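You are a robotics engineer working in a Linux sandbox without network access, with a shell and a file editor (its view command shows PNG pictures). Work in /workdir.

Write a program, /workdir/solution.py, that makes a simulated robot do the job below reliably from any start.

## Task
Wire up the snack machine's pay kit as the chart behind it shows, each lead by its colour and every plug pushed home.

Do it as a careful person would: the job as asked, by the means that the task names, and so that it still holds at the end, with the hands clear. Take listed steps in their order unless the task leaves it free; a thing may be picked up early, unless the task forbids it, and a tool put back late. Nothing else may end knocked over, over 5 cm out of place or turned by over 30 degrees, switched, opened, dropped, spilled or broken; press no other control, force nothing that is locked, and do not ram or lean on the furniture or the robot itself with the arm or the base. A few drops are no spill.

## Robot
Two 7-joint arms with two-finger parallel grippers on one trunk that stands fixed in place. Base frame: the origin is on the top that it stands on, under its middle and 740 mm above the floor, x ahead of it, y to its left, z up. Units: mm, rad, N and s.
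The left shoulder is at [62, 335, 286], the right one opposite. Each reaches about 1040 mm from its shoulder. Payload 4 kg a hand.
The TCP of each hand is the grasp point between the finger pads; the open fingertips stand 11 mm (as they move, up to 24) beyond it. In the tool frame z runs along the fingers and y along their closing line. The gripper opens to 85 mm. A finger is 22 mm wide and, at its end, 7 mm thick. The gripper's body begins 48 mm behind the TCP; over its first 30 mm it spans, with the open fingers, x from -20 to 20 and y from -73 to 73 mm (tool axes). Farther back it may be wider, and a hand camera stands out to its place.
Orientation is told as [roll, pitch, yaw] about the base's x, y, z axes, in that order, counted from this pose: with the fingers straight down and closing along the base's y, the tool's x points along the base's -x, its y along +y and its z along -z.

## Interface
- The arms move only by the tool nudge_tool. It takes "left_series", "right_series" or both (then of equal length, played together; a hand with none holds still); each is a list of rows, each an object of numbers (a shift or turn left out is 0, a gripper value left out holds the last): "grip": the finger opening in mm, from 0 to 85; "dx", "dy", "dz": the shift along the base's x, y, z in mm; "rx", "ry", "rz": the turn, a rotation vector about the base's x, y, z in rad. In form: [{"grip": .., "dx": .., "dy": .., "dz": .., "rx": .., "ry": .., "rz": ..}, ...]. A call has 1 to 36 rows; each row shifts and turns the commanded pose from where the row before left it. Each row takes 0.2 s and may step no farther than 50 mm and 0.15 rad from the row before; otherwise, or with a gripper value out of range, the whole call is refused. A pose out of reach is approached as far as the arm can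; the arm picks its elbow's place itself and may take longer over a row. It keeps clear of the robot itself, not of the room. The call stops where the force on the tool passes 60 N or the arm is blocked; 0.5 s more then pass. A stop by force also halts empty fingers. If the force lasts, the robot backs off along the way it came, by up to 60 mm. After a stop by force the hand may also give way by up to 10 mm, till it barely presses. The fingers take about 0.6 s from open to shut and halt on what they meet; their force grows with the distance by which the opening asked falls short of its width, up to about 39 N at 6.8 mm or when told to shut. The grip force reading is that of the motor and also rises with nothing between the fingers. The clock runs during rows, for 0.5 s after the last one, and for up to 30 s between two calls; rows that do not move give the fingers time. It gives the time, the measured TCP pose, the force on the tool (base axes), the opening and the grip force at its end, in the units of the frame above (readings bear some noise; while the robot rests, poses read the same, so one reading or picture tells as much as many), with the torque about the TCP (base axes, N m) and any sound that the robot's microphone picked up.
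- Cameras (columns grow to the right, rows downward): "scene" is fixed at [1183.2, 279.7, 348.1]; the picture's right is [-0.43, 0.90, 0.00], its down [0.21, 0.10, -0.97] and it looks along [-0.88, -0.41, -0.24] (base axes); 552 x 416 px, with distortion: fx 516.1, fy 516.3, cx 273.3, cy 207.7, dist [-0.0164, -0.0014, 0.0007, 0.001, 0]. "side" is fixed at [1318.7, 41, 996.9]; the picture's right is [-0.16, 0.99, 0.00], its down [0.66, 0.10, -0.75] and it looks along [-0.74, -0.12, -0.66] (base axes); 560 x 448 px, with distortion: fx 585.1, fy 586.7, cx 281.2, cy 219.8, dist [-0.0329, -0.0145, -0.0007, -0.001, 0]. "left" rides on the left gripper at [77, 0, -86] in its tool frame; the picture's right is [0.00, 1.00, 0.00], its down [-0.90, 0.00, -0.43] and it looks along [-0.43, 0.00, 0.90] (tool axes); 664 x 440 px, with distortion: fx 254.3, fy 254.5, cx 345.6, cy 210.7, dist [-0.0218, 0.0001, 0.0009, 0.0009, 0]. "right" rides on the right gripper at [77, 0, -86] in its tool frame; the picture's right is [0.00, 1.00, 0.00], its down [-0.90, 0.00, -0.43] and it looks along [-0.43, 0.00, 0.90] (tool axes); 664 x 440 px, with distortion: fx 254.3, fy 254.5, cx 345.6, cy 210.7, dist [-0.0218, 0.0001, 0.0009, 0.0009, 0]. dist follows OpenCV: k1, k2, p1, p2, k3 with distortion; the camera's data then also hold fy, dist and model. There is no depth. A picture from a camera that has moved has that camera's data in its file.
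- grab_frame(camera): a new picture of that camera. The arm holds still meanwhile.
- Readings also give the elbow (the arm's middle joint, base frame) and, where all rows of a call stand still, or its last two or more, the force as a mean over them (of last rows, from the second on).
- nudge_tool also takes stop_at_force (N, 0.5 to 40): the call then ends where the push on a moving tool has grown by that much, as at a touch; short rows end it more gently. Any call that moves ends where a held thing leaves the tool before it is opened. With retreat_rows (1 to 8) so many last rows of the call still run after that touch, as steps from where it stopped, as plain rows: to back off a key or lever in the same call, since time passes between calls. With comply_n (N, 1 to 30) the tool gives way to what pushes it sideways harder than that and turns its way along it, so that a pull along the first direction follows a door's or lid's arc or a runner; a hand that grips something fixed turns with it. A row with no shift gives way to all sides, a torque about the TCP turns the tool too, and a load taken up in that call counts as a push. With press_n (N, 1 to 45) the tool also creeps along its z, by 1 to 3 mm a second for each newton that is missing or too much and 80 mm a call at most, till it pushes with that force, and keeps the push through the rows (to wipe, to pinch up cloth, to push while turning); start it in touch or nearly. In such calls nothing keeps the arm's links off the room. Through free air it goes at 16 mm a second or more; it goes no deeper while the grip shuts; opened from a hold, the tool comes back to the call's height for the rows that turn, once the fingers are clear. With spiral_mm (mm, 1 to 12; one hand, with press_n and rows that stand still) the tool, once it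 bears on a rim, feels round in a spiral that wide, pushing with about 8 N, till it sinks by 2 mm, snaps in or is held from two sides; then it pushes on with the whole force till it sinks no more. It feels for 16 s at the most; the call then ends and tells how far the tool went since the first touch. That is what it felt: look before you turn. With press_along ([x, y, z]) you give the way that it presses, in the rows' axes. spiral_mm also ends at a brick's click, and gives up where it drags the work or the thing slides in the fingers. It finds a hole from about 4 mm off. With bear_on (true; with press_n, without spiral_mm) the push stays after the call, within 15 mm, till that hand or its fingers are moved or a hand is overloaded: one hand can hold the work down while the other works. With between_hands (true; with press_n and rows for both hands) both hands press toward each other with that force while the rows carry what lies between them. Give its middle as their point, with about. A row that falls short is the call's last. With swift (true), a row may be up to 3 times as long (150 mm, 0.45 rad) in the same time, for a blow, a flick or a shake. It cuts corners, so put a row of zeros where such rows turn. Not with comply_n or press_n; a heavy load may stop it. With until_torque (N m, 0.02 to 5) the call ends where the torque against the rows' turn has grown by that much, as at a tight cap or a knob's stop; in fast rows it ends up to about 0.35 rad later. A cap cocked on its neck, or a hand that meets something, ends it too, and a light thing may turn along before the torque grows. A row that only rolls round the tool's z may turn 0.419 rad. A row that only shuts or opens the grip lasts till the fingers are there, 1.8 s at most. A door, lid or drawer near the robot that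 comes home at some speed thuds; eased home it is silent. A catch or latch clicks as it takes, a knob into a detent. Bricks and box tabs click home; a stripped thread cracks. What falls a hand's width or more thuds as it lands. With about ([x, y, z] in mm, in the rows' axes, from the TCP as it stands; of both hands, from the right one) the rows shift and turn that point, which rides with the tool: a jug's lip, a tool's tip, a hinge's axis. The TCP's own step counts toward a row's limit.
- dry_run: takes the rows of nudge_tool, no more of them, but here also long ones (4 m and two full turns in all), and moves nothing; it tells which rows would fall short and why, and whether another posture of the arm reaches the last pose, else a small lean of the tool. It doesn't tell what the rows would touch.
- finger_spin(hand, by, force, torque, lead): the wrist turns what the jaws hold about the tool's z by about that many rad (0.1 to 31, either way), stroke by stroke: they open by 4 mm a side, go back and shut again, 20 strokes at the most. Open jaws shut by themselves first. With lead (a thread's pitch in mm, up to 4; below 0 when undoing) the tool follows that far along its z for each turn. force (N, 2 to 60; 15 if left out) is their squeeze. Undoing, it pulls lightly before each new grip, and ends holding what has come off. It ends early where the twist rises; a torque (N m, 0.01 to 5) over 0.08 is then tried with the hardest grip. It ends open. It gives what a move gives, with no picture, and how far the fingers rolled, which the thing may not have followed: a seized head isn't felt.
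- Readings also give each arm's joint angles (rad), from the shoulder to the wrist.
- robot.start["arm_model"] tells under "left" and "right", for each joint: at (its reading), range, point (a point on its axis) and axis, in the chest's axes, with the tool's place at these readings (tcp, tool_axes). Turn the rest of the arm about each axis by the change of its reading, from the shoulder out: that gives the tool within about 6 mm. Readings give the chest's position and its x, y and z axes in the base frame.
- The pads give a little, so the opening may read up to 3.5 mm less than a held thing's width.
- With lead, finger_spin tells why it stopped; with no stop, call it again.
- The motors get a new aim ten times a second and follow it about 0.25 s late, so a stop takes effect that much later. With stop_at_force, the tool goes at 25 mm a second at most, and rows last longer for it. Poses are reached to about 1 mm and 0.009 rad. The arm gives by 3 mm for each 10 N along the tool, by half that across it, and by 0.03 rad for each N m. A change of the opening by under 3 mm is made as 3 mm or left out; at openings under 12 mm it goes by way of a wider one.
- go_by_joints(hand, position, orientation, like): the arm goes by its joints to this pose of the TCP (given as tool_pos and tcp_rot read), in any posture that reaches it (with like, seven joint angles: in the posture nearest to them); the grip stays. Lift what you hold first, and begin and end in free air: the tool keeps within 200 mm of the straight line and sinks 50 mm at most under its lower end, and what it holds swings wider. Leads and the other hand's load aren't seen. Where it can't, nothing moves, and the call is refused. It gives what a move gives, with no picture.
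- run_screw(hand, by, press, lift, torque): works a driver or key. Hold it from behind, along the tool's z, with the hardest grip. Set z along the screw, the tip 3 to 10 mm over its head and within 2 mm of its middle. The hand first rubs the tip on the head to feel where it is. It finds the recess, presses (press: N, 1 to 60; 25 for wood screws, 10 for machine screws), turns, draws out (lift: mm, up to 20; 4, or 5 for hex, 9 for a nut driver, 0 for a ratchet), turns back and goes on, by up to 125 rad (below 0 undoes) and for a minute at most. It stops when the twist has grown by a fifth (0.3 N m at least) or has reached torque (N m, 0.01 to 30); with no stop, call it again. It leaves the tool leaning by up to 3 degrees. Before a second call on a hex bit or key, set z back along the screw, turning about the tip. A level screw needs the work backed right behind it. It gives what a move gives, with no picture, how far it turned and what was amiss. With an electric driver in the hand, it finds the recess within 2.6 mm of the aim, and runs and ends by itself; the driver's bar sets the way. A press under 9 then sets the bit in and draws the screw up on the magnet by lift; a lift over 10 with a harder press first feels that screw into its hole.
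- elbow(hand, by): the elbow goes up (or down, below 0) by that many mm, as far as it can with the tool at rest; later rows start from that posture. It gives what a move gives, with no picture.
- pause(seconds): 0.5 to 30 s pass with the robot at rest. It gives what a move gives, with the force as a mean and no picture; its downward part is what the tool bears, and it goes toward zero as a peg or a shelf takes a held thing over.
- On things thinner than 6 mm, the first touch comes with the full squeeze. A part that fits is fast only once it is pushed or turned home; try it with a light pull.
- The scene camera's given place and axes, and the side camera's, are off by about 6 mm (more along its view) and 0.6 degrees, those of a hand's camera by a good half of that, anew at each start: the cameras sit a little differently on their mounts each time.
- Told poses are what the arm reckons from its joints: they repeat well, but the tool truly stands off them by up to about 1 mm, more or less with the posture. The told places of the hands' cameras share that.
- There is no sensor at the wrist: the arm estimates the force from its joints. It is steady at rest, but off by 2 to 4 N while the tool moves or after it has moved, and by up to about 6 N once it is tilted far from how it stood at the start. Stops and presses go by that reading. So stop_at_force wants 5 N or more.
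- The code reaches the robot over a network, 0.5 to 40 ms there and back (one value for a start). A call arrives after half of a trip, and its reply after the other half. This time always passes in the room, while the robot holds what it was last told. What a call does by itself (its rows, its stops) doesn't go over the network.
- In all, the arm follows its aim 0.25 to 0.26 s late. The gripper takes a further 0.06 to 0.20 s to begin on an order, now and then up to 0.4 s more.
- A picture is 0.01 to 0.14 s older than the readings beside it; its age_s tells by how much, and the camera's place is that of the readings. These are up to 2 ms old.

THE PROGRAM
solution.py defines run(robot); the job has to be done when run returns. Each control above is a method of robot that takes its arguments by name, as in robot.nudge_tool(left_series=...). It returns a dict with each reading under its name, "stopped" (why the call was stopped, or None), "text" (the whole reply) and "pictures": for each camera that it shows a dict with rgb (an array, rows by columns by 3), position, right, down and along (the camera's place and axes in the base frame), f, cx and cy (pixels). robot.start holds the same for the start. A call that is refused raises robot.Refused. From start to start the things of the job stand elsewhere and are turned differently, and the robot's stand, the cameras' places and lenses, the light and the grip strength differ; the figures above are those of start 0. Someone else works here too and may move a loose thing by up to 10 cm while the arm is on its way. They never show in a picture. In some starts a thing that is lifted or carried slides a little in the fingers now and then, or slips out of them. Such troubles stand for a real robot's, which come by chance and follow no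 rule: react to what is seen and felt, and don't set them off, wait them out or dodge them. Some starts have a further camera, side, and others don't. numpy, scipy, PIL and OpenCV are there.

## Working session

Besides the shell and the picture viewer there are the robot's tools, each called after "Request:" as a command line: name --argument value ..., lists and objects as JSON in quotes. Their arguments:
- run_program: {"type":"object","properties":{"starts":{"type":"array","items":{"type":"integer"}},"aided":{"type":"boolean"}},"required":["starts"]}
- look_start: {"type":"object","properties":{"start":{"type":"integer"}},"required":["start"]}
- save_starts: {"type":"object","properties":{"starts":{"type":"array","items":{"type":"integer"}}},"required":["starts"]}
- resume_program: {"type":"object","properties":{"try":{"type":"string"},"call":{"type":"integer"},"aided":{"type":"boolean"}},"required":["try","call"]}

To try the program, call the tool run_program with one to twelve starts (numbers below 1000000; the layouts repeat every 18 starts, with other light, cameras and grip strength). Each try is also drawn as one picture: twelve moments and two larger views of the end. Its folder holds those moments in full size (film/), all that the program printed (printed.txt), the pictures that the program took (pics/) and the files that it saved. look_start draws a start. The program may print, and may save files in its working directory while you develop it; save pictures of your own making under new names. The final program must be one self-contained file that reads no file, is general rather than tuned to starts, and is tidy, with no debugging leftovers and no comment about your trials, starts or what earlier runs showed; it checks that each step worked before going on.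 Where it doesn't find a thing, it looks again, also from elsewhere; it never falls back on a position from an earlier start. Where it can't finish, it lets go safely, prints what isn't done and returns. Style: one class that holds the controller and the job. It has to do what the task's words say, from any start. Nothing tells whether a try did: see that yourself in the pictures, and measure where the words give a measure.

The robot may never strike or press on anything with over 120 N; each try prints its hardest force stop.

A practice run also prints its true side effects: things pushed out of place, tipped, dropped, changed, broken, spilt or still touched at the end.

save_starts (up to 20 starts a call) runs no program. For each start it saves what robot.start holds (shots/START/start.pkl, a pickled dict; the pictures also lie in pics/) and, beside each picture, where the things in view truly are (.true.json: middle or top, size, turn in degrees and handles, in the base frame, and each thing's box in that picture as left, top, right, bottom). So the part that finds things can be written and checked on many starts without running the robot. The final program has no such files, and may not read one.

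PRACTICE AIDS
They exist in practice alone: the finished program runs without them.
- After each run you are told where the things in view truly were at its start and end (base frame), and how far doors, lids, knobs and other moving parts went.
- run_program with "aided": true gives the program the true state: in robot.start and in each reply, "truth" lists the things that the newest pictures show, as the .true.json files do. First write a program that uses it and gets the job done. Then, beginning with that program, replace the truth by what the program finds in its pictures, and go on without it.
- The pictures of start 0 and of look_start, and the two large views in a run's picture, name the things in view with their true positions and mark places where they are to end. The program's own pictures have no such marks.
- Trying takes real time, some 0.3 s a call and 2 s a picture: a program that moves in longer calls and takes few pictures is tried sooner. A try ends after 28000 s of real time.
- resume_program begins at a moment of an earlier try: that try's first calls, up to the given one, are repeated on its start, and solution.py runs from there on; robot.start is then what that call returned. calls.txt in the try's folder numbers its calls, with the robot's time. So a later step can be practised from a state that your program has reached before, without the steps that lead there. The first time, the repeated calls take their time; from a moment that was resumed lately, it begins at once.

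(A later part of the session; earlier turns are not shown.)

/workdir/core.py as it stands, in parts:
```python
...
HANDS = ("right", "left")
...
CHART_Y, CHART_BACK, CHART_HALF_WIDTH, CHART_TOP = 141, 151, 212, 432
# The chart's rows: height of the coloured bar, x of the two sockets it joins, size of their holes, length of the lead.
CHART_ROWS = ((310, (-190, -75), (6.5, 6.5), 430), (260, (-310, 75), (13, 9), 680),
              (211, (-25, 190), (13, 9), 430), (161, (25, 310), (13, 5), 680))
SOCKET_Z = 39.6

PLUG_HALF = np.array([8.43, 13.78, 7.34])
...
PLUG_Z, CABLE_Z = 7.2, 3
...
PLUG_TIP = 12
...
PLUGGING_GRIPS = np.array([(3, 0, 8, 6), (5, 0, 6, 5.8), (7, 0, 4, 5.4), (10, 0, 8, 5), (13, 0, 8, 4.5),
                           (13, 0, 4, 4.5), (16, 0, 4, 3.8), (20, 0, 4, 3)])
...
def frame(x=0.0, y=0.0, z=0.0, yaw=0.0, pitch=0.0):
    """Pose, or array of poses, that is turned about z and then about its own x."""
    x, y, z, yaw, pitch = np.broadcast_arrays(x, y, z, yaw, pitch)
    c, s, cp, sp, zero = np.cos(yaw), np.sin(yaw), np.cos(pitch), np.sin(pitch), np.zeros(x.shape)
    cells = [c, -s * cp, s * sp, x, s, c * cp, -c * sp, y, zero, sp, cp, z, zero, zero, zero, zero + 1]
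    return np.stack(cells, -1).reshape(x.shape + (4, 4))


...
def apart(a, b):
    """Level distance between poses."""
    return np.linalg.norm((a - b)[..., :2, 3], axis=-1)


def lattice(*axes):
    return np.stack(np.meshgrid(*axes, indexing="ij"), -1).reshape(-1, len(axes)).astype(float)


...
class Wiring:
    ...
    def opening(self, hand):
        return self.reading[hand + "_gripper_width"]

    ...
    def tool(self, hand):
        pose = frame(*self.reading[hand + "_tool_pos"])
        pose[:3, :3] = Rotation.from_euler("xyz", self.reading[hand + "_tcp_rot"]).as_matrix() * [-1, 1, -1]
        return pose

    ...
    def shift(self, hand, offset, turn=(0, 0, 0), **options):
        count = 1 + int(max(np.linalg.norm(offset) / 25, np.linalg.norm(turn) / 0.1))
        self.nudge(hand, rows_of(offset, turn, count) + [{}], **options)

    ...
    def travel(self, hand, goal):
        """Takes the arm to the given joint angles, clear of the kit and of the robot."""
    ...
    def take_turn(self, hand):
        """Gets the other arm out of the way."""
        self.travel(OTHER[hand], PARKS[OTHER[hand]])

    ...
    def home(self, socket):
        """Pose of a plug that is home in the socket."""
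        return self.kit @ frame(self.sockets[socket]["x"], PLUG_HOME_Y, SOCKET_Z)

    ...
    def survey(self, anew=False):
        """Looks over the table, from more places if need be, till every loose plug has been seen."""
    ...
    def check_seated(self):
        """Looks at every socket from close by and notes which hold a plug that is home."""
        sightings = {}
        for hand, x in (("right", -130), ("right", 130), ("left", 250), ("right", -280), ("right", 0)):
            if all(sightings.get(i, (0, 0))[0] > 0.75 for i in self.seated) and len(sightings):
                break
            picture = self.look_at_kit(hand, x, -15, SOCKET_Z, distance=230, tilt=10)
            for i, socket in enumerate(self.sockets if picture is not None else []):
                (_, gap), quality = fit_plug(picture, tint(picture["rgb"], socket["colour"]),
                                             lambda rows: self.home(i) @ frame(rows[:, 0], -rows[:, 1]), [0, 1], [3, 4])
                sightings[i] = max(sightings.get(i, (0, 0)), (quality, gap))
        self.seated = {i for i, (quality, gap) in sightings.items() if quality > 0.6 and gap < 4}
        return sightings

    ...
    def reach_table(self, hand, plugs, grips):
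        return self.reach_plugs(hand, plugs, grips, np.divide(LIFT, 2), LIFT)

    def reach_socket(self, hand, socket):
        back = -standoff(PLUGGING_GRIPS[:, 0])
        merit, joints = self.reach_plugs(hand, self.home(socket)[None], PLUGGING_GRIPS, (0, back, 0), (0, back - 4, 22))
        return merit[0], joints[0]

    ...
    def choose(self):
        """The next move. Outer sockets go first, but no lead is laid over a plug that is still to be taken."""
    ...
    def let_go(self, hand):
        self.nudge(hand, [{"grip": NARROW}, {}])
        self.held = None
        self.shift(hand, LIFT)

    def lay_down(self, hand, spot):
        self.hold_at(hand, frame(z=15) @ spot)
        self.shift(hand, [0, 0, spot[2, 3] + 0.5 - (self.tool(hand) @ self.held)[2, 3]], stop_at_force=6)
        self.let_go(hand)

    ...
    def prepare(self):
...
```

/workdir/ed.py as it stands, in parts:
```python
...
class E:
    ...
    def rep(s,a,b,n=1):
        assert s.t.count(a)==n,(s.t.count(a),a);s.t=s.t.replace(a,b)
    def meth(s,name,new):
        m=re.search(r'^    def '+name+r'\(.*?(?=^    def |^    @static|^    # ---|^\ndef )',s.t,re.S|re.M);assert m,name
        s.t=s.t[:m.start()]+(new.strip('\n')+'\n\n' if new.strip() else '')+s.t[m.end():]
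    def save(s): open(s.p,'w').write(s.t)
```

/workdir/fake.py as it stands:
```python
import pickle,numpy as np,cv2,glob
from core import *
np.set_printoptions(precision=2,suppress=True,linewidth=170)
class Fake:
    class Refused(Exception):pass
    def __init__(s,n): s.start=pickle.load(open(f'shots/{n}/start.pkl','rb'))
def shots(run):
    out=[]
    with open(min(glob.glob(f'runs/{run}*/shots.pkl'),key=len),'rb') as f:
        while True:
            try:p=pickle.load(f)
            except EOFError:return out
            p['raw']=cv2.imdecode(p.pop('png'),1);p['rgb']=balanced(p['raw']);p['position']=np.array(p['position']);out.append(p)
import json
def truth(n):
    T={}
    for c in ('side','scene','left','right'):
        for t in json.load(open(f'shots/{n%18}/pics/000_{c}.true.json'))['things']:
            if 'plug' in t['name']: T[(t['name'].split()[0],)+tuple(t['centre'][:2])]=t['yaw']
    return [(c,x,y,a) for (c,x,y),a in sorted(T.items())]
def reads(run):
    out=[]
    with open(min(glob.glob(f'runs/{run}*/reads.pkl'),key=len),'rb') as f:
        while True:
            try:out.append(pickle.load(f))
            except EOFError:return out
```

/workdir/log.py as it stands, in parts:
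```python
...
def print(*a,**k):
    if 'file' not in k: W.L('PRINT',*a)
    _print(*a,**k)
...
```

```bash
cd /workdir && sed -n 800,1200p core.py
```

```text
                sightings[i] = max(sightings.get(i, (0, 0)), (quality, gap))
        self.seated = {i for i, (quality, gap) in sightings.items() if quality > 0.6 and gap < 4}
        return sightings

    # ------------------------------------------------------------------ planning

    def reach_plugs(self, hand, plugs, grips, *offsets):
        """Merits and entry postures for each plug pose with each grip; the way out passes the offsets."""
        stages = [(plugs[:, None] @ frame(*offset) @ grasp_pose(*grips.T)).reshape(-1, 4, 4)
                  for offset in ((0, 0, 0),) + offsets]
        merit, joints = self.reach(hand, stages)
        return merit.reshape(len(plugs), -1), joints.reshape(len(plugs), -1, 7)

    def reach_table(self, hand, plugs, grips):
        return self.reach_plugs(hand, plugs, grips, np.divide(LIFT, 2), LIFT)

    def reach_socket(self, hand, socket):
        back = -standoff(PLUGGING_GRIPS[:, 0])
        merit, joints = self.reach_plugs(hand, self.home(socket)[None], PLUGGING_GRIPS, (0, back, 0), (0, back - 4, 22))
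        return merit[0], joints[0]

    def other_plugs(self, plug):
        poses = [other["pose"] for other in self.loose if other is not plug] + [self.home(i) for i in self.seated]
        return np.array(poses + [frame()])

    def meets_plug(self, tools, plugs):
        """Whether fingers that come down to these tool poses meet a plug at any of those poses."""
        balls = place(plugs, [[0, -20, 0], [0, -7, 0], [0, 7, 0]]).reshape(-1, 3)
        return np.any([self.ball_gap(*self.hand_balls(frame(z=rise) @ tools, NARROW), balls, 10) < 0
                       for rise in np.linspace(0, LIFT[2], 5)], 0)

    def reach_loose(self, hand, plug, grips):
        merit, joints = self.reach_table(hand, plug["pose"][None], grips)
        blocked = self.meets_plug(plug["pose"] @ grasp_pose(*grips.T), self.other_plugs(plug))
        return np.where(blocked, -np.inf, merit[0]), joints[0]

    def lie(self, plug, pose):
        """How a lead lies with this plug at the pose: the part that moves with the plug, the stretch
        just behind it, the plug's body and its way from there to the socket."""
        curve = lead_curve(pose, plug["partner"], self.sockets[plug["socket"]]["length"])
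        along = np.cumsum(np.linalg.norm(np.diff(curve, axis=0), axis=1))
        way = np.linspace(pose[:2, 3], place(self.home(plug["socket"]), [[0, -40, 0]])[0, :2], 50)
        return {"colour": plug["colour"], "lead": curve[:70], "tail": curve[1:][along < 160], "way": way,
                "body": place(pose, [[0, 8, 0], [0, -15, 0]])[:, :2]}

    def harm_done(self, plug, poses):
        """For each pose of the plug, how many of the other loose plugs its lead would hinder."""
        others = [self.lie(other, other["pose"]) for other in self.loose]
        return np.array([sum(hindrance(lie, other) for other in others) for lie in (self.lie(plug, pose) for pose in poses)])

    def harm_suffered(self, plug, poses):
        """For each pose of the plug, how many leads would hinder it once their loose plugs are home."""
        others = [self.lie(other, self.home(other["socket"])) for other in self.loose]
        return np.array([sum(hindrance(other, lie) for other in others) for lie in (self.lie(plug, pose) for pose in poses)])

    def crowding(self, plug, poses, room):
        """By how much the poses lack the given room from the leads of other colours."""
        return np.maximum(0, room - cdist(poses[:, :2, 3], foreign(self.leads, plug["colour"])[::2, :2]).min(1))

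    def spots_for(self, socket):
        """Spots on the table, each with a cost for the way on from there into the socket."""
        if "spots" not in self.sockets[socket]:
            spots = self.kit @ frame(*lattice(np.arange(-330, 331, 30), [-48, -65, -90, -120, -160, -200, -240]).T, PLUG_Z)
            onward = np.full(len(spots), -np.inf)
            for hand in HANDS:
                grips = PLUGGING_GRIPS[np.isfinite(self.reach_socket(hand, socket)[0])]
                if len(grips):
                    onward = np.maximum(onward, self.reach_table(hand, spots, grips[[0, -1]])[0].max(1))
            good = np.isfinite(onward)
            farther = 60 + apart(spots[:, None], spots[good]).min(1, initial=np.inf) / 2
            cost = np.where(good, -2 * np.minimum(onward, 20), farther) + apart(spots, self.home(socket)) / 10
            self.sockets[socket]["spots"] = spots, cost
        return self.sockets[socket]["spots"]

    def plan_direct(self, plug):
        """Plans that take the plug from where it lies into its socket."""
        plans = []
        for hand in HANDS:
            take, above = self.reach_loose(hand, plug, PLUGGING_GRIPS)
            put, entries = self.reach_socket(hand, plug["socket"])
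            merit = np.minimum(take, put) - 0.3 * np.abs(PLUGGING_GRIPS[:, 0] - 17) - 10 * (hand == "left")
            plans += [{"act": self.plug_in, "merit": merit[i], "hand": hand, "grip": PLUGGING_GRIPS[i],
                       "above": above[i], "entry": entries[i]} for i in np.flatnonzero(np.isfinite(merit))]
        return plans

    def plan_by_table(self, plug, aside=False):
        """Plans that lay the plug on a clear spot: one nearer to going into its socket, or out of the other leads' way."""
        socket = self.sockets[plug["socket"]]
        spots, cost = self.spots_for(plug["socket"])
        way, span = apart(spots, plug["pose"]), apart(spots, plug["partner"])
        clear = ((apart(spots[:, None], self.other_plugs(plug)).min(1) > 50) & (way > 25) & (way < 260)
                 & (span < max(socket["length"] - 150, apart(plug["pose"], plug["partner"]))))
        spots, cost = spots[clear], (cost + way / 10)[clear]
        # A plug that is laid beyond its lead's other end twists the lead.
        side = np.sign(socket["x"] - self.sockets[plug["socket"] ^ 1]["x"])
        harm = self.harm_done(plug, spots) + (side * (spots - plug["partner"])[:, :3, 3] @ self.kit[:3, 0] < 50)
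        if aside:
            harm += self.harm_suffered(plug, spots)
            cost[harm > self.harm_suffered(plug, [plug["pose"]]) - 0.4] = np.inf
        cost += (150 if aside else 60) * harm + 2.5 * self.crowding(plug, spots, 35)
        few = [i for i in np.argsort(cost)[:70] if np.isfinite(cost[i])]
        plans = []
        for hand in HANDS if few else ():
            take, above = self.reach_loose(hand, plug, MOVING_GRIPS)
            take = np.minimum(take, 20) - np.abs(MOVING_GRIPS - [5, 0, 4, 3]) @ [0.5, 0.1, 1, 0] - 5 * (hand == "left")
            leaders = {tuple(MOVING_GRIPS[i, :2]): i for i in np.argsort(take) if np.isfinite(take[i])}
            best = sorted(leaders.values(), key=lambda i: -take[i])[:4]
            if best:
                put, entries = self.reach_table(hand, spots[few], MOVING_GRIPS[best])
                merit = take[best] + np.minimum(put, 15) - cost[few, None]
                plans += [{"act": self.relocate, "merit": merit[i, j], "hand": hand, "grip": MOVING_GRIPS[best[j]],
                           "above": above[best[j]], "entry": entries[i, j], "spot": spots[few[i]], "harm": harm[few[i]]}
                          for i, j in np.argwhere(np.isfinite(merit))]
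        return plans

    def plan_pull(self, plug):
        """Plans that draw a plug which the fingers cannot get at out into the open by its cable."""
        holds = self.trace_cable(plug)
        if not len(holds):
            return []
        at, bearing, way = lattice(range(len(holds)), np.radians(np.arange(-75, 76, 25)), [50, 80, 120]).T
        at = at.astype(int)
        pulls = -way[:, None] * (holds[at] @ frame(yaw=bearing))[:, :3, 1]
        # The cable is stiff: a plug near the fingers keeps its place to them, one farther off trails behind.
        slack = holds[at, :3, 3] - plug["pose"][:3, 3]
        length = np.linalg.norm(slack, axis=1, keepdims=True)
        trailed = slack * (pulls * slack).sum(1, keepdims=True) / length ** 2
        ends = frame(*(trailed + (pulls - trailed) * np.clip(1.3 - length / 200, 0.2, 1)).T) @ plug["pose"]
        cost = apart(ends, self.kit @ frame(y=-130)) / 2 + way / 5 + length[:, 0] / 10
        cost += 3 * self.crowding(plug, ends, 38) + 4 * self.crowding(plug, holds, 30)[at]
        cost += 2 * np.maximum(0, 50 - apart(ends[:, None], self.other_plugs(plug)).min(1))
        cost += 20 * self.harm_suffered(plug, ends) + 3 * np.maximum(0, relative(self.kit, ends)[:, 1, 3] + 60)
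        cost[place(np.linalg.inv(self.kit), holds[at, :3, 3] + pulls)[:, 1] < -300] = np.inf
        cost = cost[:, None] + np.abs(CABLE_GRIPS[:, 0]) / 3 + 20 * (CABLE_GRIPS[:, 1] % 180 != 0)
        tools = holds[:, None] @ grasp_pose(*CABLE_GRIPS.T)
        cost[self.meets_plug(tools, np.r_[self.other_plugs(plug), [plug["pose"]]])[at]] = np.inf
        plans = []
        for hand in HANDS:
            worth = np.minimum(self.reach_table(hand, holds, CABLE_GRIPS)[0][at], 15) - cost
            i, grip = np.unravel_index(np.argsort(-worth, axis=None)[:min(150, np.isfinite(worth).sum())], worth.shape)
            if len(i):
                start = tools[at[i], grip]
                drawn = frame(*pulls[i].T) @ start
                merit, above = self.reach(hand, [frame(*LIFT) @ drawn, drawn, (drawn + start) / 2, start, frame(*LIFT) @ start])
                merit = np.minimum(merit, 15) - cost[i, grip]
                plans += [{"act": self.pull, "merit": merit[j], "hand": hand, "above": above[j], "tool": start[j],
                           "pull": pulls[i[j]]} for j in np.flatnonzero(np.isfinite(merit))]
        return plans

    def best_of(self, plug, plans):
        """The best plan for which a free way is found. After failures, chance has a say."""
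        doubt = 4 * self.failures[plug["socket"]]
        for plan in sorted(plans, key=lambda plan: doubt * self.random.normal() - plan["merit"])[:4]:
            if "grip" in plan:
                hand, held = plan["hand"], np.linalg.inv(grasp_pose(*plan["grip"]))
                plan["way"] = self.route(hand, plan["above"], plan["entry"], PARKS[OTHER[hand]], 2 * PLUG_HALF[0], held)
            if plan.get("way", True):
                return dict(plan, plug=plug)
        return None

    def plan_onward(self, plug):
        """The plan that does the most to get this plug home."""
        planners = [self.plan_direct, self.plan_by_table, self.plan_pull]
        remedy = self.plan_pull if covered(plug, self.leads) else self.remedies.get(plug["socket"])
        for planner in sorted(planners, key=lambda planner: planner != remedy):
            plan = self.best_of(plug, planner(plug))
            if plan is not None:
                return dict(plan, last_resort=remedy == self.plan_pull)
        return None

    def choose(self):
        """The next move. Outer sockets go first, but no lead is laid over a plug that is still to be taken."""
        harm = {plug["socket"]: self.harm_done(plug, [self.home(plug["socket"])])[0] for plug in self.loose}
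        plugs = sorted(self.loose, key=lambda plug: (self.failures[plug["socket"]] // 3, -abs(self.sockets[plug["socket"]]["x"])))
        for plug in plugs:
            plan = self.plan_onward(plug) if harm[plug["socket"]] < 0.5 else None
            if plan is not None and plan.get("harm", 0) < 0.5:
                return plan
        for plug in sorted(plugs, key=lambda plug: -self.harm_suffered(plug, [plug["pose"]])[0]):
            if not covered(plug, self.leads) and self.failures[plug["socket"]] < 3:
                plan = self.best_of(plug, self.plan_by_table(plug, aside=True))
                if plan is not None:
                    self.failures[plug["socket"]] += 1
                    return plan
        for plug in sorted(plugs, key=lambda plug: harm[plug["socket"]] + self.failures[plug["socket"]] / 6):
            plan = self.plan_onward(plug)
            if plan is not None:
                return plan
        return None

    # ------------------------------------------------------------------ handling

    def plug_in_hand(self, hand, picture, colour):
        """How far the held plug is off its noted pose, across and along it; it must not have slid far."""
        pose = self.tool(hand) @ self.held
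        offset, quality = fit_plug(picture, tint(picture["rgb"], colour),
                                   lambda rows: pose @ frame(rows[:, 0], rows[:, 1], 0, 0, rows[:, 2]), np.zeros(3), [1, 3, 0.1])
        if quality < 0.55 or abs(offset[1]) > 3.5 or abs(offset[2]) > 0.17:
            raise RuntimeError(f"the {colour} plug does not sit right in the fingers")
        return offset[:2]

    def approach(self, plan):
        self.take_turn(plan["hand"])
        self.grip(plan["hand"], NARROW)
        self.travel(plan["hand"], plan["above"])

    def close_on(self, hand, goal, least, most):
        """Lowers the tool to the goal and shuts the fingers on something of the given width."""
        self.move(hand, frame(z=30) @ goal, stop_at_force=12)
        self.move(hand, goal, within=0.5, stop_at_force=10)
        self.nudge(hand, [{"grip": 0}, {}])
        if not least < self.opening(hand) < most:
            raise RuntimeError(f"the fingers closed to {self.opening(hand)} mm, not on what they were meant to")

    def sight_again(self, plug, picture):
        """The plug's pose in a closer picture, in which other leads may hide a part of it."""
        pose, colour = plug["pose"], plug["colour"]
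        for seen in self.find_plugs(picture, [colour]):
            if apart(seen["pose"], pose) < 14 and seen["pose"][:3, 1] @ pose[:3, 1] > 0.97:
                return seen["pose"]
        found, quality = fit_plug(picture, tint(picture["rgb"], colour), lying, [*pose[:2, 3], yaw_of(pose)], [3, 3, 0.08])
        if quality < 0.4:
            raise RuntimeError(f"the {colour} plug is no longer where it was seen")
        return lying(found)

    def pick(self, plan):
        hand, plug, grip = plan["hand"], plan["plug"], plan["grip"].copy()
        self.approach(plan)
        picture = self.look(hand)
        plug["pose"], leads = self.sight_again(plug, picture), self.find_leads([picture])
        self.remedies[plug["socket"]] = self.plan_pull
        if covered(plug, leads) and not plan.get("last_resort"):
            raise RuntimeError(f"another lead lies over the {plug['colour']} plug")
        beside = np.abs(place(np.linalg.inv(plug["pose"]), foreign(leads, plug["colour"])) + [0, grip[2], 0])
        if ((beside[:, 0] < NARROW / 2 + 10) & (beside[:, 1] < PAD_HALF_WIDTH + 3)).sum() > 3:
            grip[3] = max(grip[3], 5.3)
        self.close_on(hand, plug["pose"] @ grasp_pose(*grip), 15.7, 18)
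        del self.remedies[plug["socket"]]
        # The pads square the plug, so only its place and pitch between them stay as they were.
        nominal = np.linalg.inv(grasp_pose(*grip))
        error = relative(nominal, relative(self.tool(hand), plug["pose"]))
        self.held = nominal @ frame(0, error[1, 3], error[2, 3], 0, error[2, 1])
        self.move(hand, frame(*LIFT) @ self.tool(hand))

    def expect_plug(self, hand):
        if self.opening(hand) < 12:
            raise RuntimeError("the plug slipped out of the fingers")

    def carry(self, hand, way):
        for stop in way:
            self.travel(hand, stop)
            self.expect_plug(hand)

    def hold_at(self, hand, pose, **options):
        self.move(hand, pose @ np.linalg.inv(self.held), **options)

    def let_go(self, hand):
        self.nudge(hand, [{"grip": NARROW}, {}])
        self.held = None
        self.shift(hand, LIFT)

    def lay_down(self, hand, spot):
        self.hold_at(hand, frame(z=15) @ spot)
        self.shift(hand, [0, 0, spot[2, 3] + 0.5 - (self.tool(hand) @ self.held)[2, 3]], stop_at_force=6)
        self.let_go(hand)

    def aim(self, hand, socket, distance):
        """Sights the socket past the held plug; gives the pose that the plug will have when it is home."""
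        home = self.home(socket)
        for _ in range(3):
            self.hold_at(hand, home @ frame(y=-distance), within=0.7)
            picture = self.look(hand)
            sight = self.plug_in_hand(hand, picture, self.sockets[socket]["colour"])
            offset, quality = fit_socket(picture, self.kit, self.sockets[socket], 5)
            if quality < 0.5:
                break
            aimed, home = home, self.home(socket) @ frame(*(offset - sight))
            if abs(relative(aimed, home)[0, 3]) < 2:
                break
        return home

    def press(self, hand, goal, force, idle):
        """Presses the held plug along the goal's y, turning it to the goal's bearing and easing it of side loads."""
        tool, load = self.tool(hand), (self.force(hand) - idle) @ goal[:3, :3]
        turn = turn_between(tool @ self.held, goal) + goal[:3, 0] * DROOP * (force + load[1])
        ease = goal[:3, :3] @ ((load - np.clip(load, -3, 3)) * [0.4, 0, 0.3])
        tip = place(tool @ self.held, [[0, PLUG_HALF[1] + PLUG_TIP / 2, 0]])[0] - tool[:3, 3]
        self.nudge(hand, rows_of(ease, turn, 4) + [{}] * 6, press_n=force, press_along=goal[:3, 1].tolist(), about=tip.tolist())

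    def push(self, hand, goal):
        """Presses the plug in, harder by steps while it goes on, and eases off; tells whether it snapped home."""
        idle, snaps = self.force(hand), self.heard["snap"]
        for force, near in PUSHES:
            self.press(hand, goal, force, idle)
            short = -relative(goal, self.tool(hand) @ self.held)[1, 3]
            if self.heard["snap"] > snaps or short > near or self.opening(hand) < 12:
                break
        self.press(hand, goal, 3, idle)
        return self.heard["snap"] > snaps

    def plug_in(self, plan):
        hand, plug, distance = plan["hand"], plan["plug"], standoff(plan["grip"][0])
        self.pick(plan)
        self.carry(hand, plan["way"])
        home = self.aim(hand, plug["socket"], distance)
        for x, z in PROBES:
            self.hold_at(hand, home @ frame(x, -PLUG_TIP - 4, z), within=0.3)
            if self.push(hand, home @ frame(x, 0, z)):
                self.seated.add(plug["socket"])
                return self.let_go(hand)
            self.expect_plug(hand)
        self.hold_at(hand, home @ frame(y=-distance))
        if self.failures[plug["socket"]]:
            self.remedies[plug["socket"]] = self.plan_by_table
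        raise RuntimeError(f"the {plug['colour']} plug did not go home")

    def relocate(self, plan):
        self.pick(plan)
        self.carry(plan["hand"], plan["way"])
        self.lay_down(plan["hand"], plan["spot"])

    def pull(self, plan):
        hand = plan["hand"]
        self.approach(plan)
        self.close_on(hand, plan["tool"], 1, 12)
        self.shift(hand, [0, 0, 5])
        self.shift(hand, plan["pull"], stop_at_force=10)
        self.let_go(hand)
        self.remedies.pop(plan["plug"]["socket"], None)

    def recover(self, plan):
        """Lays a plug that is still held back where it was, opens the hand and lifts it clear."""
        hand = plan["hand"]
        if self.held is not None and self.opening(hand) > 12:
            self.shift(hand, [0, 0, 20])
            self.travel(hand, plan["above"])
            self.lay_down(hand, plan["plug"]["pose"])
        elif self.tool(hand)[2, 3] < 75 or self.held is not None:
            self.let_go(hand)

    # ------------------------------------------------------------------ the job

    def prepare(self):
        for hand in HANDS:
            self.shift(hand, [0, 0, max(0, CHART_TOP + 35 - self.tool(hand)[2, 3])])
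        for hand in HANDS:
            self.travel(hand, PARKS[hand])
        self.read_chart(self.find_kit())
        for hand in HANDS[::-1]:
            self.calibrate(hand)
        self.find_sockets()

    def wire(self):
        stuck = 0
        for _ in range(50):
            if len(self.seated) == len(self.sockets) or self.heard["pop"] or stuck:
                self.heard["pop"] = 0
                self.check_seated()
                if len(self.seated) == len(self.sockets):
                    return
            self.survey(anew=stuck > 0)
            plan = self.choose()
            stuck = 0 if plan is not None else stuck + 1
            if stuck > 3:
                raise RuntimeError("no loose plug was found within reach")
            try:
                if plan is not None:
                    plan["act"](plan)
            except RuntimeError as trouble:
                print(f"Setback: {trouble}.")
                self.failures[plan["plug"]["socket"]] += 1
                self.recover(plan)

    def run(self):
        try:
            self.prepare()
            self.wire()
        except RuntimeError as trouble:
            print(f"Giving up: {trouble}.")
        for hand in HANDS:
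            self.travel(hand, PARKS[hand])
        missing = [socket["x"] for i, socket in enumerate(self.sockets) if i not in self.seated]
        print("Not done:", missing) if missing or not self.sockets else print("All eight plugs are home.")


def run(robot):
    Wiring(robot).run()
```

```bash
cd /workdir && cat plantest.py && cat dev.py && cat log.py && cat lg.py && cat ed.py && ls
```

```text
from fake import *
import time,sys
kits=pickle.load(open('kits2.pkl','rb'))
rng=np.random.default_rng(1)
HH=lambda p:f" !{p['harm']:.1f}"*int(p['harm']>.25)
def mk(s):
    w=Wiring(Fake(s))
    w.set_kit(*kits[s]);w.sockets=[{"x":x,"hole":h,"colour":c,"length":L,"shade":BOXES[BOXES[:,0]<x][-1,4]} for (_,xs,h,L),c in zip(CHART_ROWS,COLOURS) for x in xs]
    return w
def see(w,P):
    w.loose=w.pair_up(P);w.leads={}
    for c in COLOURS:
        so=w.sockets_for(c);E=[next((p['pose'] for p in w.loose if p['socket']==i),w.home(i)) for i in so]
        cv=lead_curve(*E,w.sockets[so[0]]['length']);cv=np.linspace(cv[:-1],cv[1:],6,axis=1,endpoint=False).reshape(-1,2);z=np.full(len(cv),3.)
        for i in w.seated&set(so): z=np.maximum(z,np.interp(np.linalg.norm(cv-w.home(i)[:2,3],axis=1),[45,160],[40,3]))
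        w.leads[c]=np.c_[cv,z]
if __name__=='__main__':
  for s in map(int,sys.argv[1:]) if sys.argv[1:] else range(18):
    w=mk(s)
    P=[dict(colour=c,pose=frame(x,y,PLUG_Z,np.radians(a)),quality=1,id=i) for i,(c,x,y,a) in enumerate(truth(s))]
    o=[];t=time.time();K=lambda p:str(relative(w.kit,p)[:2,3].round().astype(int).tolist()).replace(' ','')[1:-1]
    for k in range(22):
        if len(w.seated)==8:break
        see(w,P);f=sum(w.failures.values());plan=w.choose()
        if plan is None: o.append('STUCK '+str([(p['colour'],K(p['pose'])) for p in w.loose]));break
        h=plan['hand'];act=plan['act'].__name__;so=plan['plug']['socket'];plug=next(p for p in P if p['id']==plan['plug']['id'])
        r='' if len(plan.get('way',[0]))==1 else f"/{len(plan['way'])}"
        x=f"{w.sockets[so]['x']}{'L'*(h=='left')}"+(f"t{plan['grip'][0]:.0f}{'f'*int(plan['grip'][1]>0)}" if 'grip' in plan and (h=='left' or act!='plug_in') else '')+r+'COV'*int(covered(plan['plug'],w.leads))
        if act=='plug_in':
            hd=w.harm_done(plan['plug'],[w.home(so)])[0];x+=f'!{hd:.1f}'*int(hd>.25)
            w.seated.add(so);P=[p for p in P if p is not plug]
        elif act=='relocate': x=f"[{'A'*(sum(w.failures.values())>f)}{x} {K(plug['pose'])}>{K(plan['spot'])}{HH(plan)}]";plug['pose']=plan['spot']@frame(*rng.normal(size=2)*3,0,rng.normal()*.15)
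        else:
            hold=place(plan['tool'],[[0,0,23.7]])[0];hold[2]=PLUG_Z;d=hold-plug['pose'][:3,3];L=np.linalg.norm(d);old=K(plug['pose']);p=plan['pull'];tr=d*(p@d)/L**2
            plug['pose']=frame(*(tr+(p-tr)*np.clip(1.3-L/200,.2,1)))@plug['pose'];x=f"[PULL {x} {old}>{K(plug['pose'])} L{L:.0f}]"
        o.append(x)
    print(s,':',*o,f'{time.time()-t:.0f}s',flush=True)


import pickle,time
class Rec:
    def __init__(s,robot): s.r=robot;s.start=robot.start;s.Refused=robot.Refused;s.last=robot.start;s.n=0;s.pics=0
    def __getattr__(s,name):
        def call(**kw):
            r=getattr(s.r,name)(**kw);s.n+=1
            if name=='grab_frame':
                s.pics+=1;p=dict(r['pictures'][kw['camera']]);p['cam']=kw['camera'];p['n']=s.n
                p['read']={k:v for k,v in s.last.items() if k not in('pictures','text','arm_model')}
                p['png']=cv2.imencode('.png',p.pop('rgb'))[1]
                with open('shots.pkl','ab') as f: pickle.dump(p,f)
            elif name!='dry_run':
                s.last=r
                with open('reads.pkl','ab') as f: pickle.dump((s.n,name,kw,{k:v for k,v in r.items() if k not in('pictures','arm_model')}),f)
            return r
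        return call


np.set_printoptions(precision=2,suppress=True,linewidth=200)
def kp(w,p):
    r=relative(w.kit,p);return f"({r[0,3]:.1f},{r[1,3]:.1f},{r[2,3]:.1f},{np.degrees(yaw_of(r)):.0f})"
class Dev(Wiring):
    def L(s,*a):
        with open('log.txt','a') as f: print(f"[{s.robot.n} t{s.reading['time']:.0f}]",*a,file=f)
    def set_kit(s,*a,**k):
        super().set_kit(*a,**k);s.L('kit',np.array([a[0],a[1],np.degrees(a[2])]))
    def calibrate(s,h):
        super().calibrate(h);s.L('cal',h,s.camera_shift[h])
    def survey(s,**k):
        n=s.robot.pics;super().survey(**k);s.L('survey',s.robot.pics-n,*[p['colour'][0]+kp(s,p['pose'])+f"q{p['quality']:.2f}" for p in s.loose])
    def choose(s):
        with open('state.pkl','ab') as f: pickle.dump((s.robot.n,{k:v for k,v in s.__dict__.items() if k not in('robot','reading','remedies')}),f)
        t=time.process_time();plan=super().choose()
        if plan is None: s.L('NOPLAN');return None
        plug=plan['plug'];so=plug['socket']
        s.L('PLAN',plug['colour'],kp(s,plug['pose']),'->',s.sockets[so]['x'],plan['act'].__name__,plan['hand'],plan.get('grip'),f"m{plan['merit']:.0f}",'spot'+kp(s,plan['spot']) if 'spot' in plan else 'at'+kp(s,plan['tool'])+str(plan['pull']@s.kit[:3,:3]) if 'pull' in plan else '',f"h{s.harm_done(plug,[s.home(so)])[0]:.1f}/{plan.get('harm',0):.1f}",'COV'*int(covered(plug,s.leads)),f'{time.process_time()-t:.0f}s')
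        return plan
    def plug_in_hand(s,*a,**k):
        try: return super().plug_in_hand(*a,**k)
        finally: s.L('  inhand',LQ[1],f'q{LQ[0]:.2f}',f'w{s.opening(a[0]):.1f}')
    def aim(s,*a):
        r=super().aim(*a);s.L('  aim',kp(s,r));return r
    def nudge(s,h,rows,**o):
        super().nudge(h,rows,**o)
        if 'press_n' in o or s.reading['stopped'] or s.reading.get('heard'):
            s.L('  nudge',{k:v for k,v in o.items() if k not in('press_along','about')},kp(s,s.tool(h)@(s.held if s.held is not None else np.eye(4))),s.force(h)@s.kit[:3,:3],s.reading.get('heard'),(s.reading['stopped'] or '')[:60])
    def check_seated(s):
        r=super().check_seated();s.L('seated',*[f'{q:.2f}/{g:.1f}' for q,g in r.values()]);return r
    def command(s,c,**k):
        try: super().command(c,**k)
        except RuntimeError as e: s.L('REFUSED',e);raise
        if 'leant on' in s.reading['text']: s.L('LEANT',s.reading['text'][-200:].replace('\n',' '))
        if 'like' in k and (s.reading['stopped'] or s.reading.get('heard')): s.L('GO',s.reading['stopped'],s.reading.get('heard'))
    def recover(s,*a):
        s.L('RECOVER');super().recover(*a)
    def travel(s,h,goal):
        n=s.robot.n;super().travel(h,goal)
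        g=s.clearance(h,s.joints(h)[None],s.joints(OTHER[h]),30)[0][0]
        if s.robot.n>n and g<25: s.L('  travel',h,f'off {np.abs(s.joints(h)-goal).max():.3f} gap {g:.0f}')
LQ=[0];_fp=fit_plug
def fit_plug(*a,**k):
    r=_fp(*a,**k);LQ[:]=r[1],r[0];return r
_fs=fit_socket
def fit_socket(picture,kit,socket,span):
    r=_fs(picture,kit,socket,span)
    if span<8: W.L('  socket',socket['x'],r[0],f'q{r[1]:.2f}')
    return r
_print=print
def print(*a,**k):
    if 'file' not in k: W.L('PRINT',*a)
    _print(*a,**k)
def run(robot):
    global W
    W=Dev(Rec(robot));W.run()
import sys,glob,re
"""compact view of a run's log"""
V=len(sys.argv)>2
for d in sorted(glob.glob(f'runs/{sys.argv[1]}')):
    print('==',d);o=''
    for l in open(d+'/log.txt'):
        m=re.match(r'\[(\d+) t(\d+)\] +(\S+) ?(.*)',l.rstrip());n,t,k,r=m.groups();r=re.sub(r' +',' ',r).replace('[ ','[').replace(' ]',']')
        if k=='survey': o+=f'\n{n} sv{r[0]}/{r.count("q")}'
        elif k=='PLAN': o+=' '+r.replace(',7.2','').replace('plug_in ','')
        elif k=='inhand': o+=' ih'+r.split(' w')[0] if V else ''
        elif k=='socket': o+=' so'+r.split(' ',1)[1] if V else ''
        elif k=='aim': o+=' aim'+r.split(',')[1]
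        elif k=='nudge':
            m=re.match(r"\{(.*?)\} \((.*?)\) \[(.*?)\] (\S+) ?(.*)",r);p=m[2].split(',')
            o+=' '+('SP' if 'spiral' in m[1] else 'P'+m[1].split(': ')[1] if 'press' in m[1] else f'N@{n}')+f":{p[1]}"+('' if m[4]=='None' else '!'+m[4])+(' <'+m[5][-32:]+'>' if m[5] else '')
        elif k in('kit','cal'): o+=f' {k}{r}'
        else: o+=f' {k}@{n} {r}'
    print(o)
import re
class E:
    def __init__(s,p='core.py'): s.p=p;s.t=open(p).read()
    def rep(s,a,b,n=1):
        assert s.t.count(a)==n,(s.t.count(a),a);s.t=s.t.replace(a,b)
    def meth(s,name,new):
        m=re.search(r'^    def '+name+r'\(.*?(?=^    def |^    @static|^    # ---|^\ndef )',s.t,re.S|re.M);assert m,name
        s.t=s.t[:m.start()]+(new.strip('\n')+'\n\n' if new.strip() else '')+s.t[m.end():]
    def save(s): open(s.p,'w').write(s.t)
am7.py
armfit.py
armfit2.py
ba.pkl
ba.py
ba2.pkl
ba2.py
base.py
core.py
core_016.py
core_020.py
dev.py
e1.py
e2.py
e3.py
e4.py
ed.py
exp.py
exp1.py
fake.py
fit.py
gaps.py
geo.py
handview.py
ih.py
kin.py
kitfind.py
kits.pkl
kits2.pkl
lg.py
log.py
mont.py
pics
plantest.py
pt1.txt
pt2.txt
reach.py
resume.py
runs
shots
solution.py
start0
t1.py
t2.py
t3.py
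t4.py
top.py
v
vs.py
why.py
zs.py
```

```bash
cd /workdir && cat > e5.py <<'EOF'
from ed import E
e=E()
e.meth('spots_for','''
    def spots_for(self, socket):
        """Spots on the table, and the merit of the way from each straight into the socket."""
        if "spots" not in self.sockets[socket]:
            spots = self.kit @ frame(*lattice(np.arange(-330, 331, 30), [-48, -65, -90, -120, -160, -200, -240]).T, PLUG_Z)
            onward = np.full(len(spots), -np.inf)
            for hand in HANDS:
                grips = PLUGGING_GRIPS[np.isfinite(self.reach_socket(hand, socket)[0])]
                if len(grips):
                    onward = np.maximum(onward, self.reach_table(hand, spots, grips[[0, -1]])[0].max(1))
            self.sockets[socket]["spots"] = spots, onward
        return self.sockets[socket]["spots"]
''')
e.rep('''        spots, cost = self.spots_for(plug["socket"])
        way, span = apart(spots, plug["pose"]), apart(spots, plug["partner"])
''','''        spots, onward = self.spots_for(plug["socket"])
        good = np.isfinite(onward)
        rest = apart(np.r_[spots, [plug["pose"]]][:, None], spots[good]).min(1, initial=1000)
        cost = np.where(good, -2 * np.minimum(onward, 20), 60 + rest[:-1] / 2) + apart(spots, self.home(plug["socket"])) / 10
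        way, span = apart(spots, plug["pose"]), apart(spots, plug["partner"])
''')
e.rep('''                 & (span < max(socket["length"] - 150, apart(plug["pose"], plug["partner"]))))
''','''                 & (span < max(socket["length"] - 150, apart(plug["pose"], plug["partner"])))
                 & (aside | good | (rest[:-1] < rest[-1] - 60)))
''')
e.save()
EOF
python3 e5.py && (python3 plantest.py 17 6 5 7 15 > pt1.txt & python3 plantest.py 16 8 0 1 9 > pt2.txt; wait; cat pt1.txt pt2.txt)
```

```text
17 : -310 [310Lt-10 310,-70>180,-90] 310Lt3 -190 [190Lt0 242,-95>180,-65] -75 -25Lt3/2!0.4 75!0.4 [190Lt0 176,-62>120,-48] 190Lt13 25 9s
6 : -310 [PULL 310L 298,-46>196,-110 L48] [310Lt0 196,-110>180,-65] 310Lt3 -190 -75 25 75 [-25Lt-10/2 113,-126>120,-65] -25Lt3 [190Lt-10/2 249,-92>120,-48] 190Lt13 19s
5 : 310Lt5/2 -190 -310 -75 75 [A-25t-10 78,-189>-60,-200] [190Lt-10 213,-150>120,-48] 190Lt13 25 -25 12s
7 : -310 -190 [PULL 190L 232,-40>166,-80 L68] -75 [A25t0 15,-169>-30,-160] [310Lt-20/2 294,-145>60,-120] 310Lt3 [A75t0 7,-99>0,-200] -25Lt3/2 75 [190Lt0 166,-80>120,-48] 190Lt13 25 35s
15 : -310/2 [310Lt-10 297,-114>180,-90] 310Lt3 -190 [PULL 190 225,-187>116,-187 L88] -75 [A75t0/2 2,-122>-120,-90] -25 25 [190t20 116,-187>90,-48] 190Lt13 75/2 31s
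16 : -310 [310Lt-20/4 330,-120>150,-120] [310Lt0 151,-118>180,-65] 310Lt3 -190 -75 -25!0.4 [190Lt-10/2 225,-129>120,-48] 190Lt13!0.4 25 75 10s
8 : [310Lt-10/2 275,-99>90,-65] 310Lt3 -190 -310 [190Lt-10/3 155,-108>90,-48] 190Lt13 [A-25t10 21,-148>-30,-90] 75Lt3 -75 25 -25 14s
0 : -310Lt3 310Lt13 [-190Lt-10/2 -220,-128>-210,-48] -190Lt3 190 -75 75 [A-25t0 72,-198>120,-120] 25 -25/2 16s
1 : 310Lt13 [-190Lt-10 -281,-94>-210,-48] [-310t50 -349,-94>-270,-48] -310Lt3 -190Lt3 190 [A25t0/2 26,-127>120,-65] -25 75/2 -75 25 23s
9 : [-310t50 -335,-61>-270,-48] -310Lt3 310Lt3 -190/3 190 25!0.3 75 -75/2 -25 7s
```

```bash
cd /workdir && cat > e6.py <<'EOF'
from ed import E
e=E()
e.rep('''# The chart's rows: height of the coloured bar, x of the two sockets it joins, size of their holes, length of the lead.
CHART_ROWS = ((310, (-190, -75), (6.5, 6.5), 430), (260, (-310, 75), (13, 9), 680),
              (211, (-25, 190), (13, 9), 430), (161, (25, 310), (13, 5), 680))
''','''# The chart's rows: height of the coloured bar, x of the two sockets it joins, size of their holes, length of the lead.
CHART_ROWS = ((310, (-190, -75), (6.5, 6.5), 430), (260, (-310, 75), (13, 9), 680),
              (211, (-25, 190), (13, 9), 430), (161, (25, 310), (13, 5), 680))
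SOCKET_NAMES = "power unit", "POWER", "keypad", "KEYS", "COINS", "coin checker", "CARD", "card reader"
''')
e.meth('recover','''
    def put_back(self, plan):
        """Lays the held plug where it was taken from."""
        hand = plan["hand"]
        pose = self.tool(hand) @ self.held
        if apart(pose, self.home(plan["plug"]["socket"])) < PLUG_TIP + 4:
            self.shift(hand, -(PLUG_TIP + 4) * pose[:3, 1])
        self.shift(hand, [0, 0, 20])
        self.travel(hand, plan["above"])
        self.lay_down(hand, plan["plug"]["pose"])

    def recover(self, plan):
        """Gets the hand empty and clear after a step that did not work."""
        hand = plan["hand"]
        if self.held is not None and self.opening(hand) > 12:
            try:
                return self.put_back(plan)
            except RuntimeError:
                self.shift(hand, [0, 0, PLUG_Z + 1 - (self.tool(hand) @ self.held)[2, 3]], stop_at_force=6)
        if self.tool(hand)[2, 3] < 75 or self.held is not None:
            self.let_go(hand)
''')
e.meth('wire','''
    def advance(self, anew):
        """Looks the table over and makes the best move; tells whether there was one."""
        self.survey(anew)
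        plan = self.choose()
        try:
            if plan is not None:
                plan["act"](plan)
        except RuntimeError as trouble:
            print(f"Setback: {trouble}.")
            self.failures[plan["plug"]["socket"]] += 1
            self.recover(plan)
        return plan is not None

    def wire(self):
        stuck = 0
        for _ in range(50):
            try:
                if len(self.seated) == len(self.sockets) or self.heard["pop"] or stuck:
                    self.check_seated()
                    if len(self.seated) == len(self.sockets):
                        return
                stuck = 0 if self.advance(anew=stuck > 0) else stuck + 1
            except RuntimeError as trouble:
                print(f"Setback: {trouble}.")
                stuck += 1
            if stuck > 4:
                raise RuntimeError("no loose plug was found within reach")
''')
e.rep('''        sightings = {}
        for hand, x in (("right", -130)''','''        sightings, self.heard["pop"] = {}, 0
        for hand, x in (("right", -130)''')
e.meth('run','''
    def run(self):
        for step in (lambda: (self.prepare(), self.wire()), lambda: self.take_turn("left"), lambda: self.take_turn("right")):
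            try:
                step()
            except RuntimeError as trouble:
                print(f"Giving up: {trouble}.")
        missing = [name for i, name in enumerate(SOCKET_NAMES) if i not in self.seated]
        print(f"Not done: no plug is home in {', '.join(missing)}." if missing else "All eight plugs are home.")
''')
e.save()
EOF
python3 e6.py && tail -30 core.py && cat core.py dev.py log.py > solution.py && python3 -c "import solution"
```

```text
            self.recover(plan)
        return plan is not None

    def wire(self):
        stuck = 0
        for _ in range(50):
            try:
                if len(self.seated) == len(self.sockets) or self.heard["pop"] or stuck:
                    self.check_seated()
                    if len(self.seated) == len(self.sockets):
                        return
                stuck = 0 if self.advance(anew=stuck > 0) else stuck + 1
            except RuntimeError as trouble:
                print(f"Setback: {trouble}.")
                stuck += 1
            if stuck > 4:
                raise RuntimeError("no loose plug was found within reach")

    def run(self):
        for step in (lambda: (self.prepare(), self.wire()), lambda: self.take_turn("left"), lambda: self.take_turn("right")):
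            try:
                step()
            except RuntimeError as trouble:
                print(f"Giving up: {trouble}.")
        missing = [name for i, name in enumerate(SOCKET_NAMES) if i not in self.seated]
        print(f"Not done: no plug is home in {', '.join(missing)}." if missing else "All eight plugs are home.")


def run(robot):
    Wiring(robot).run()
```

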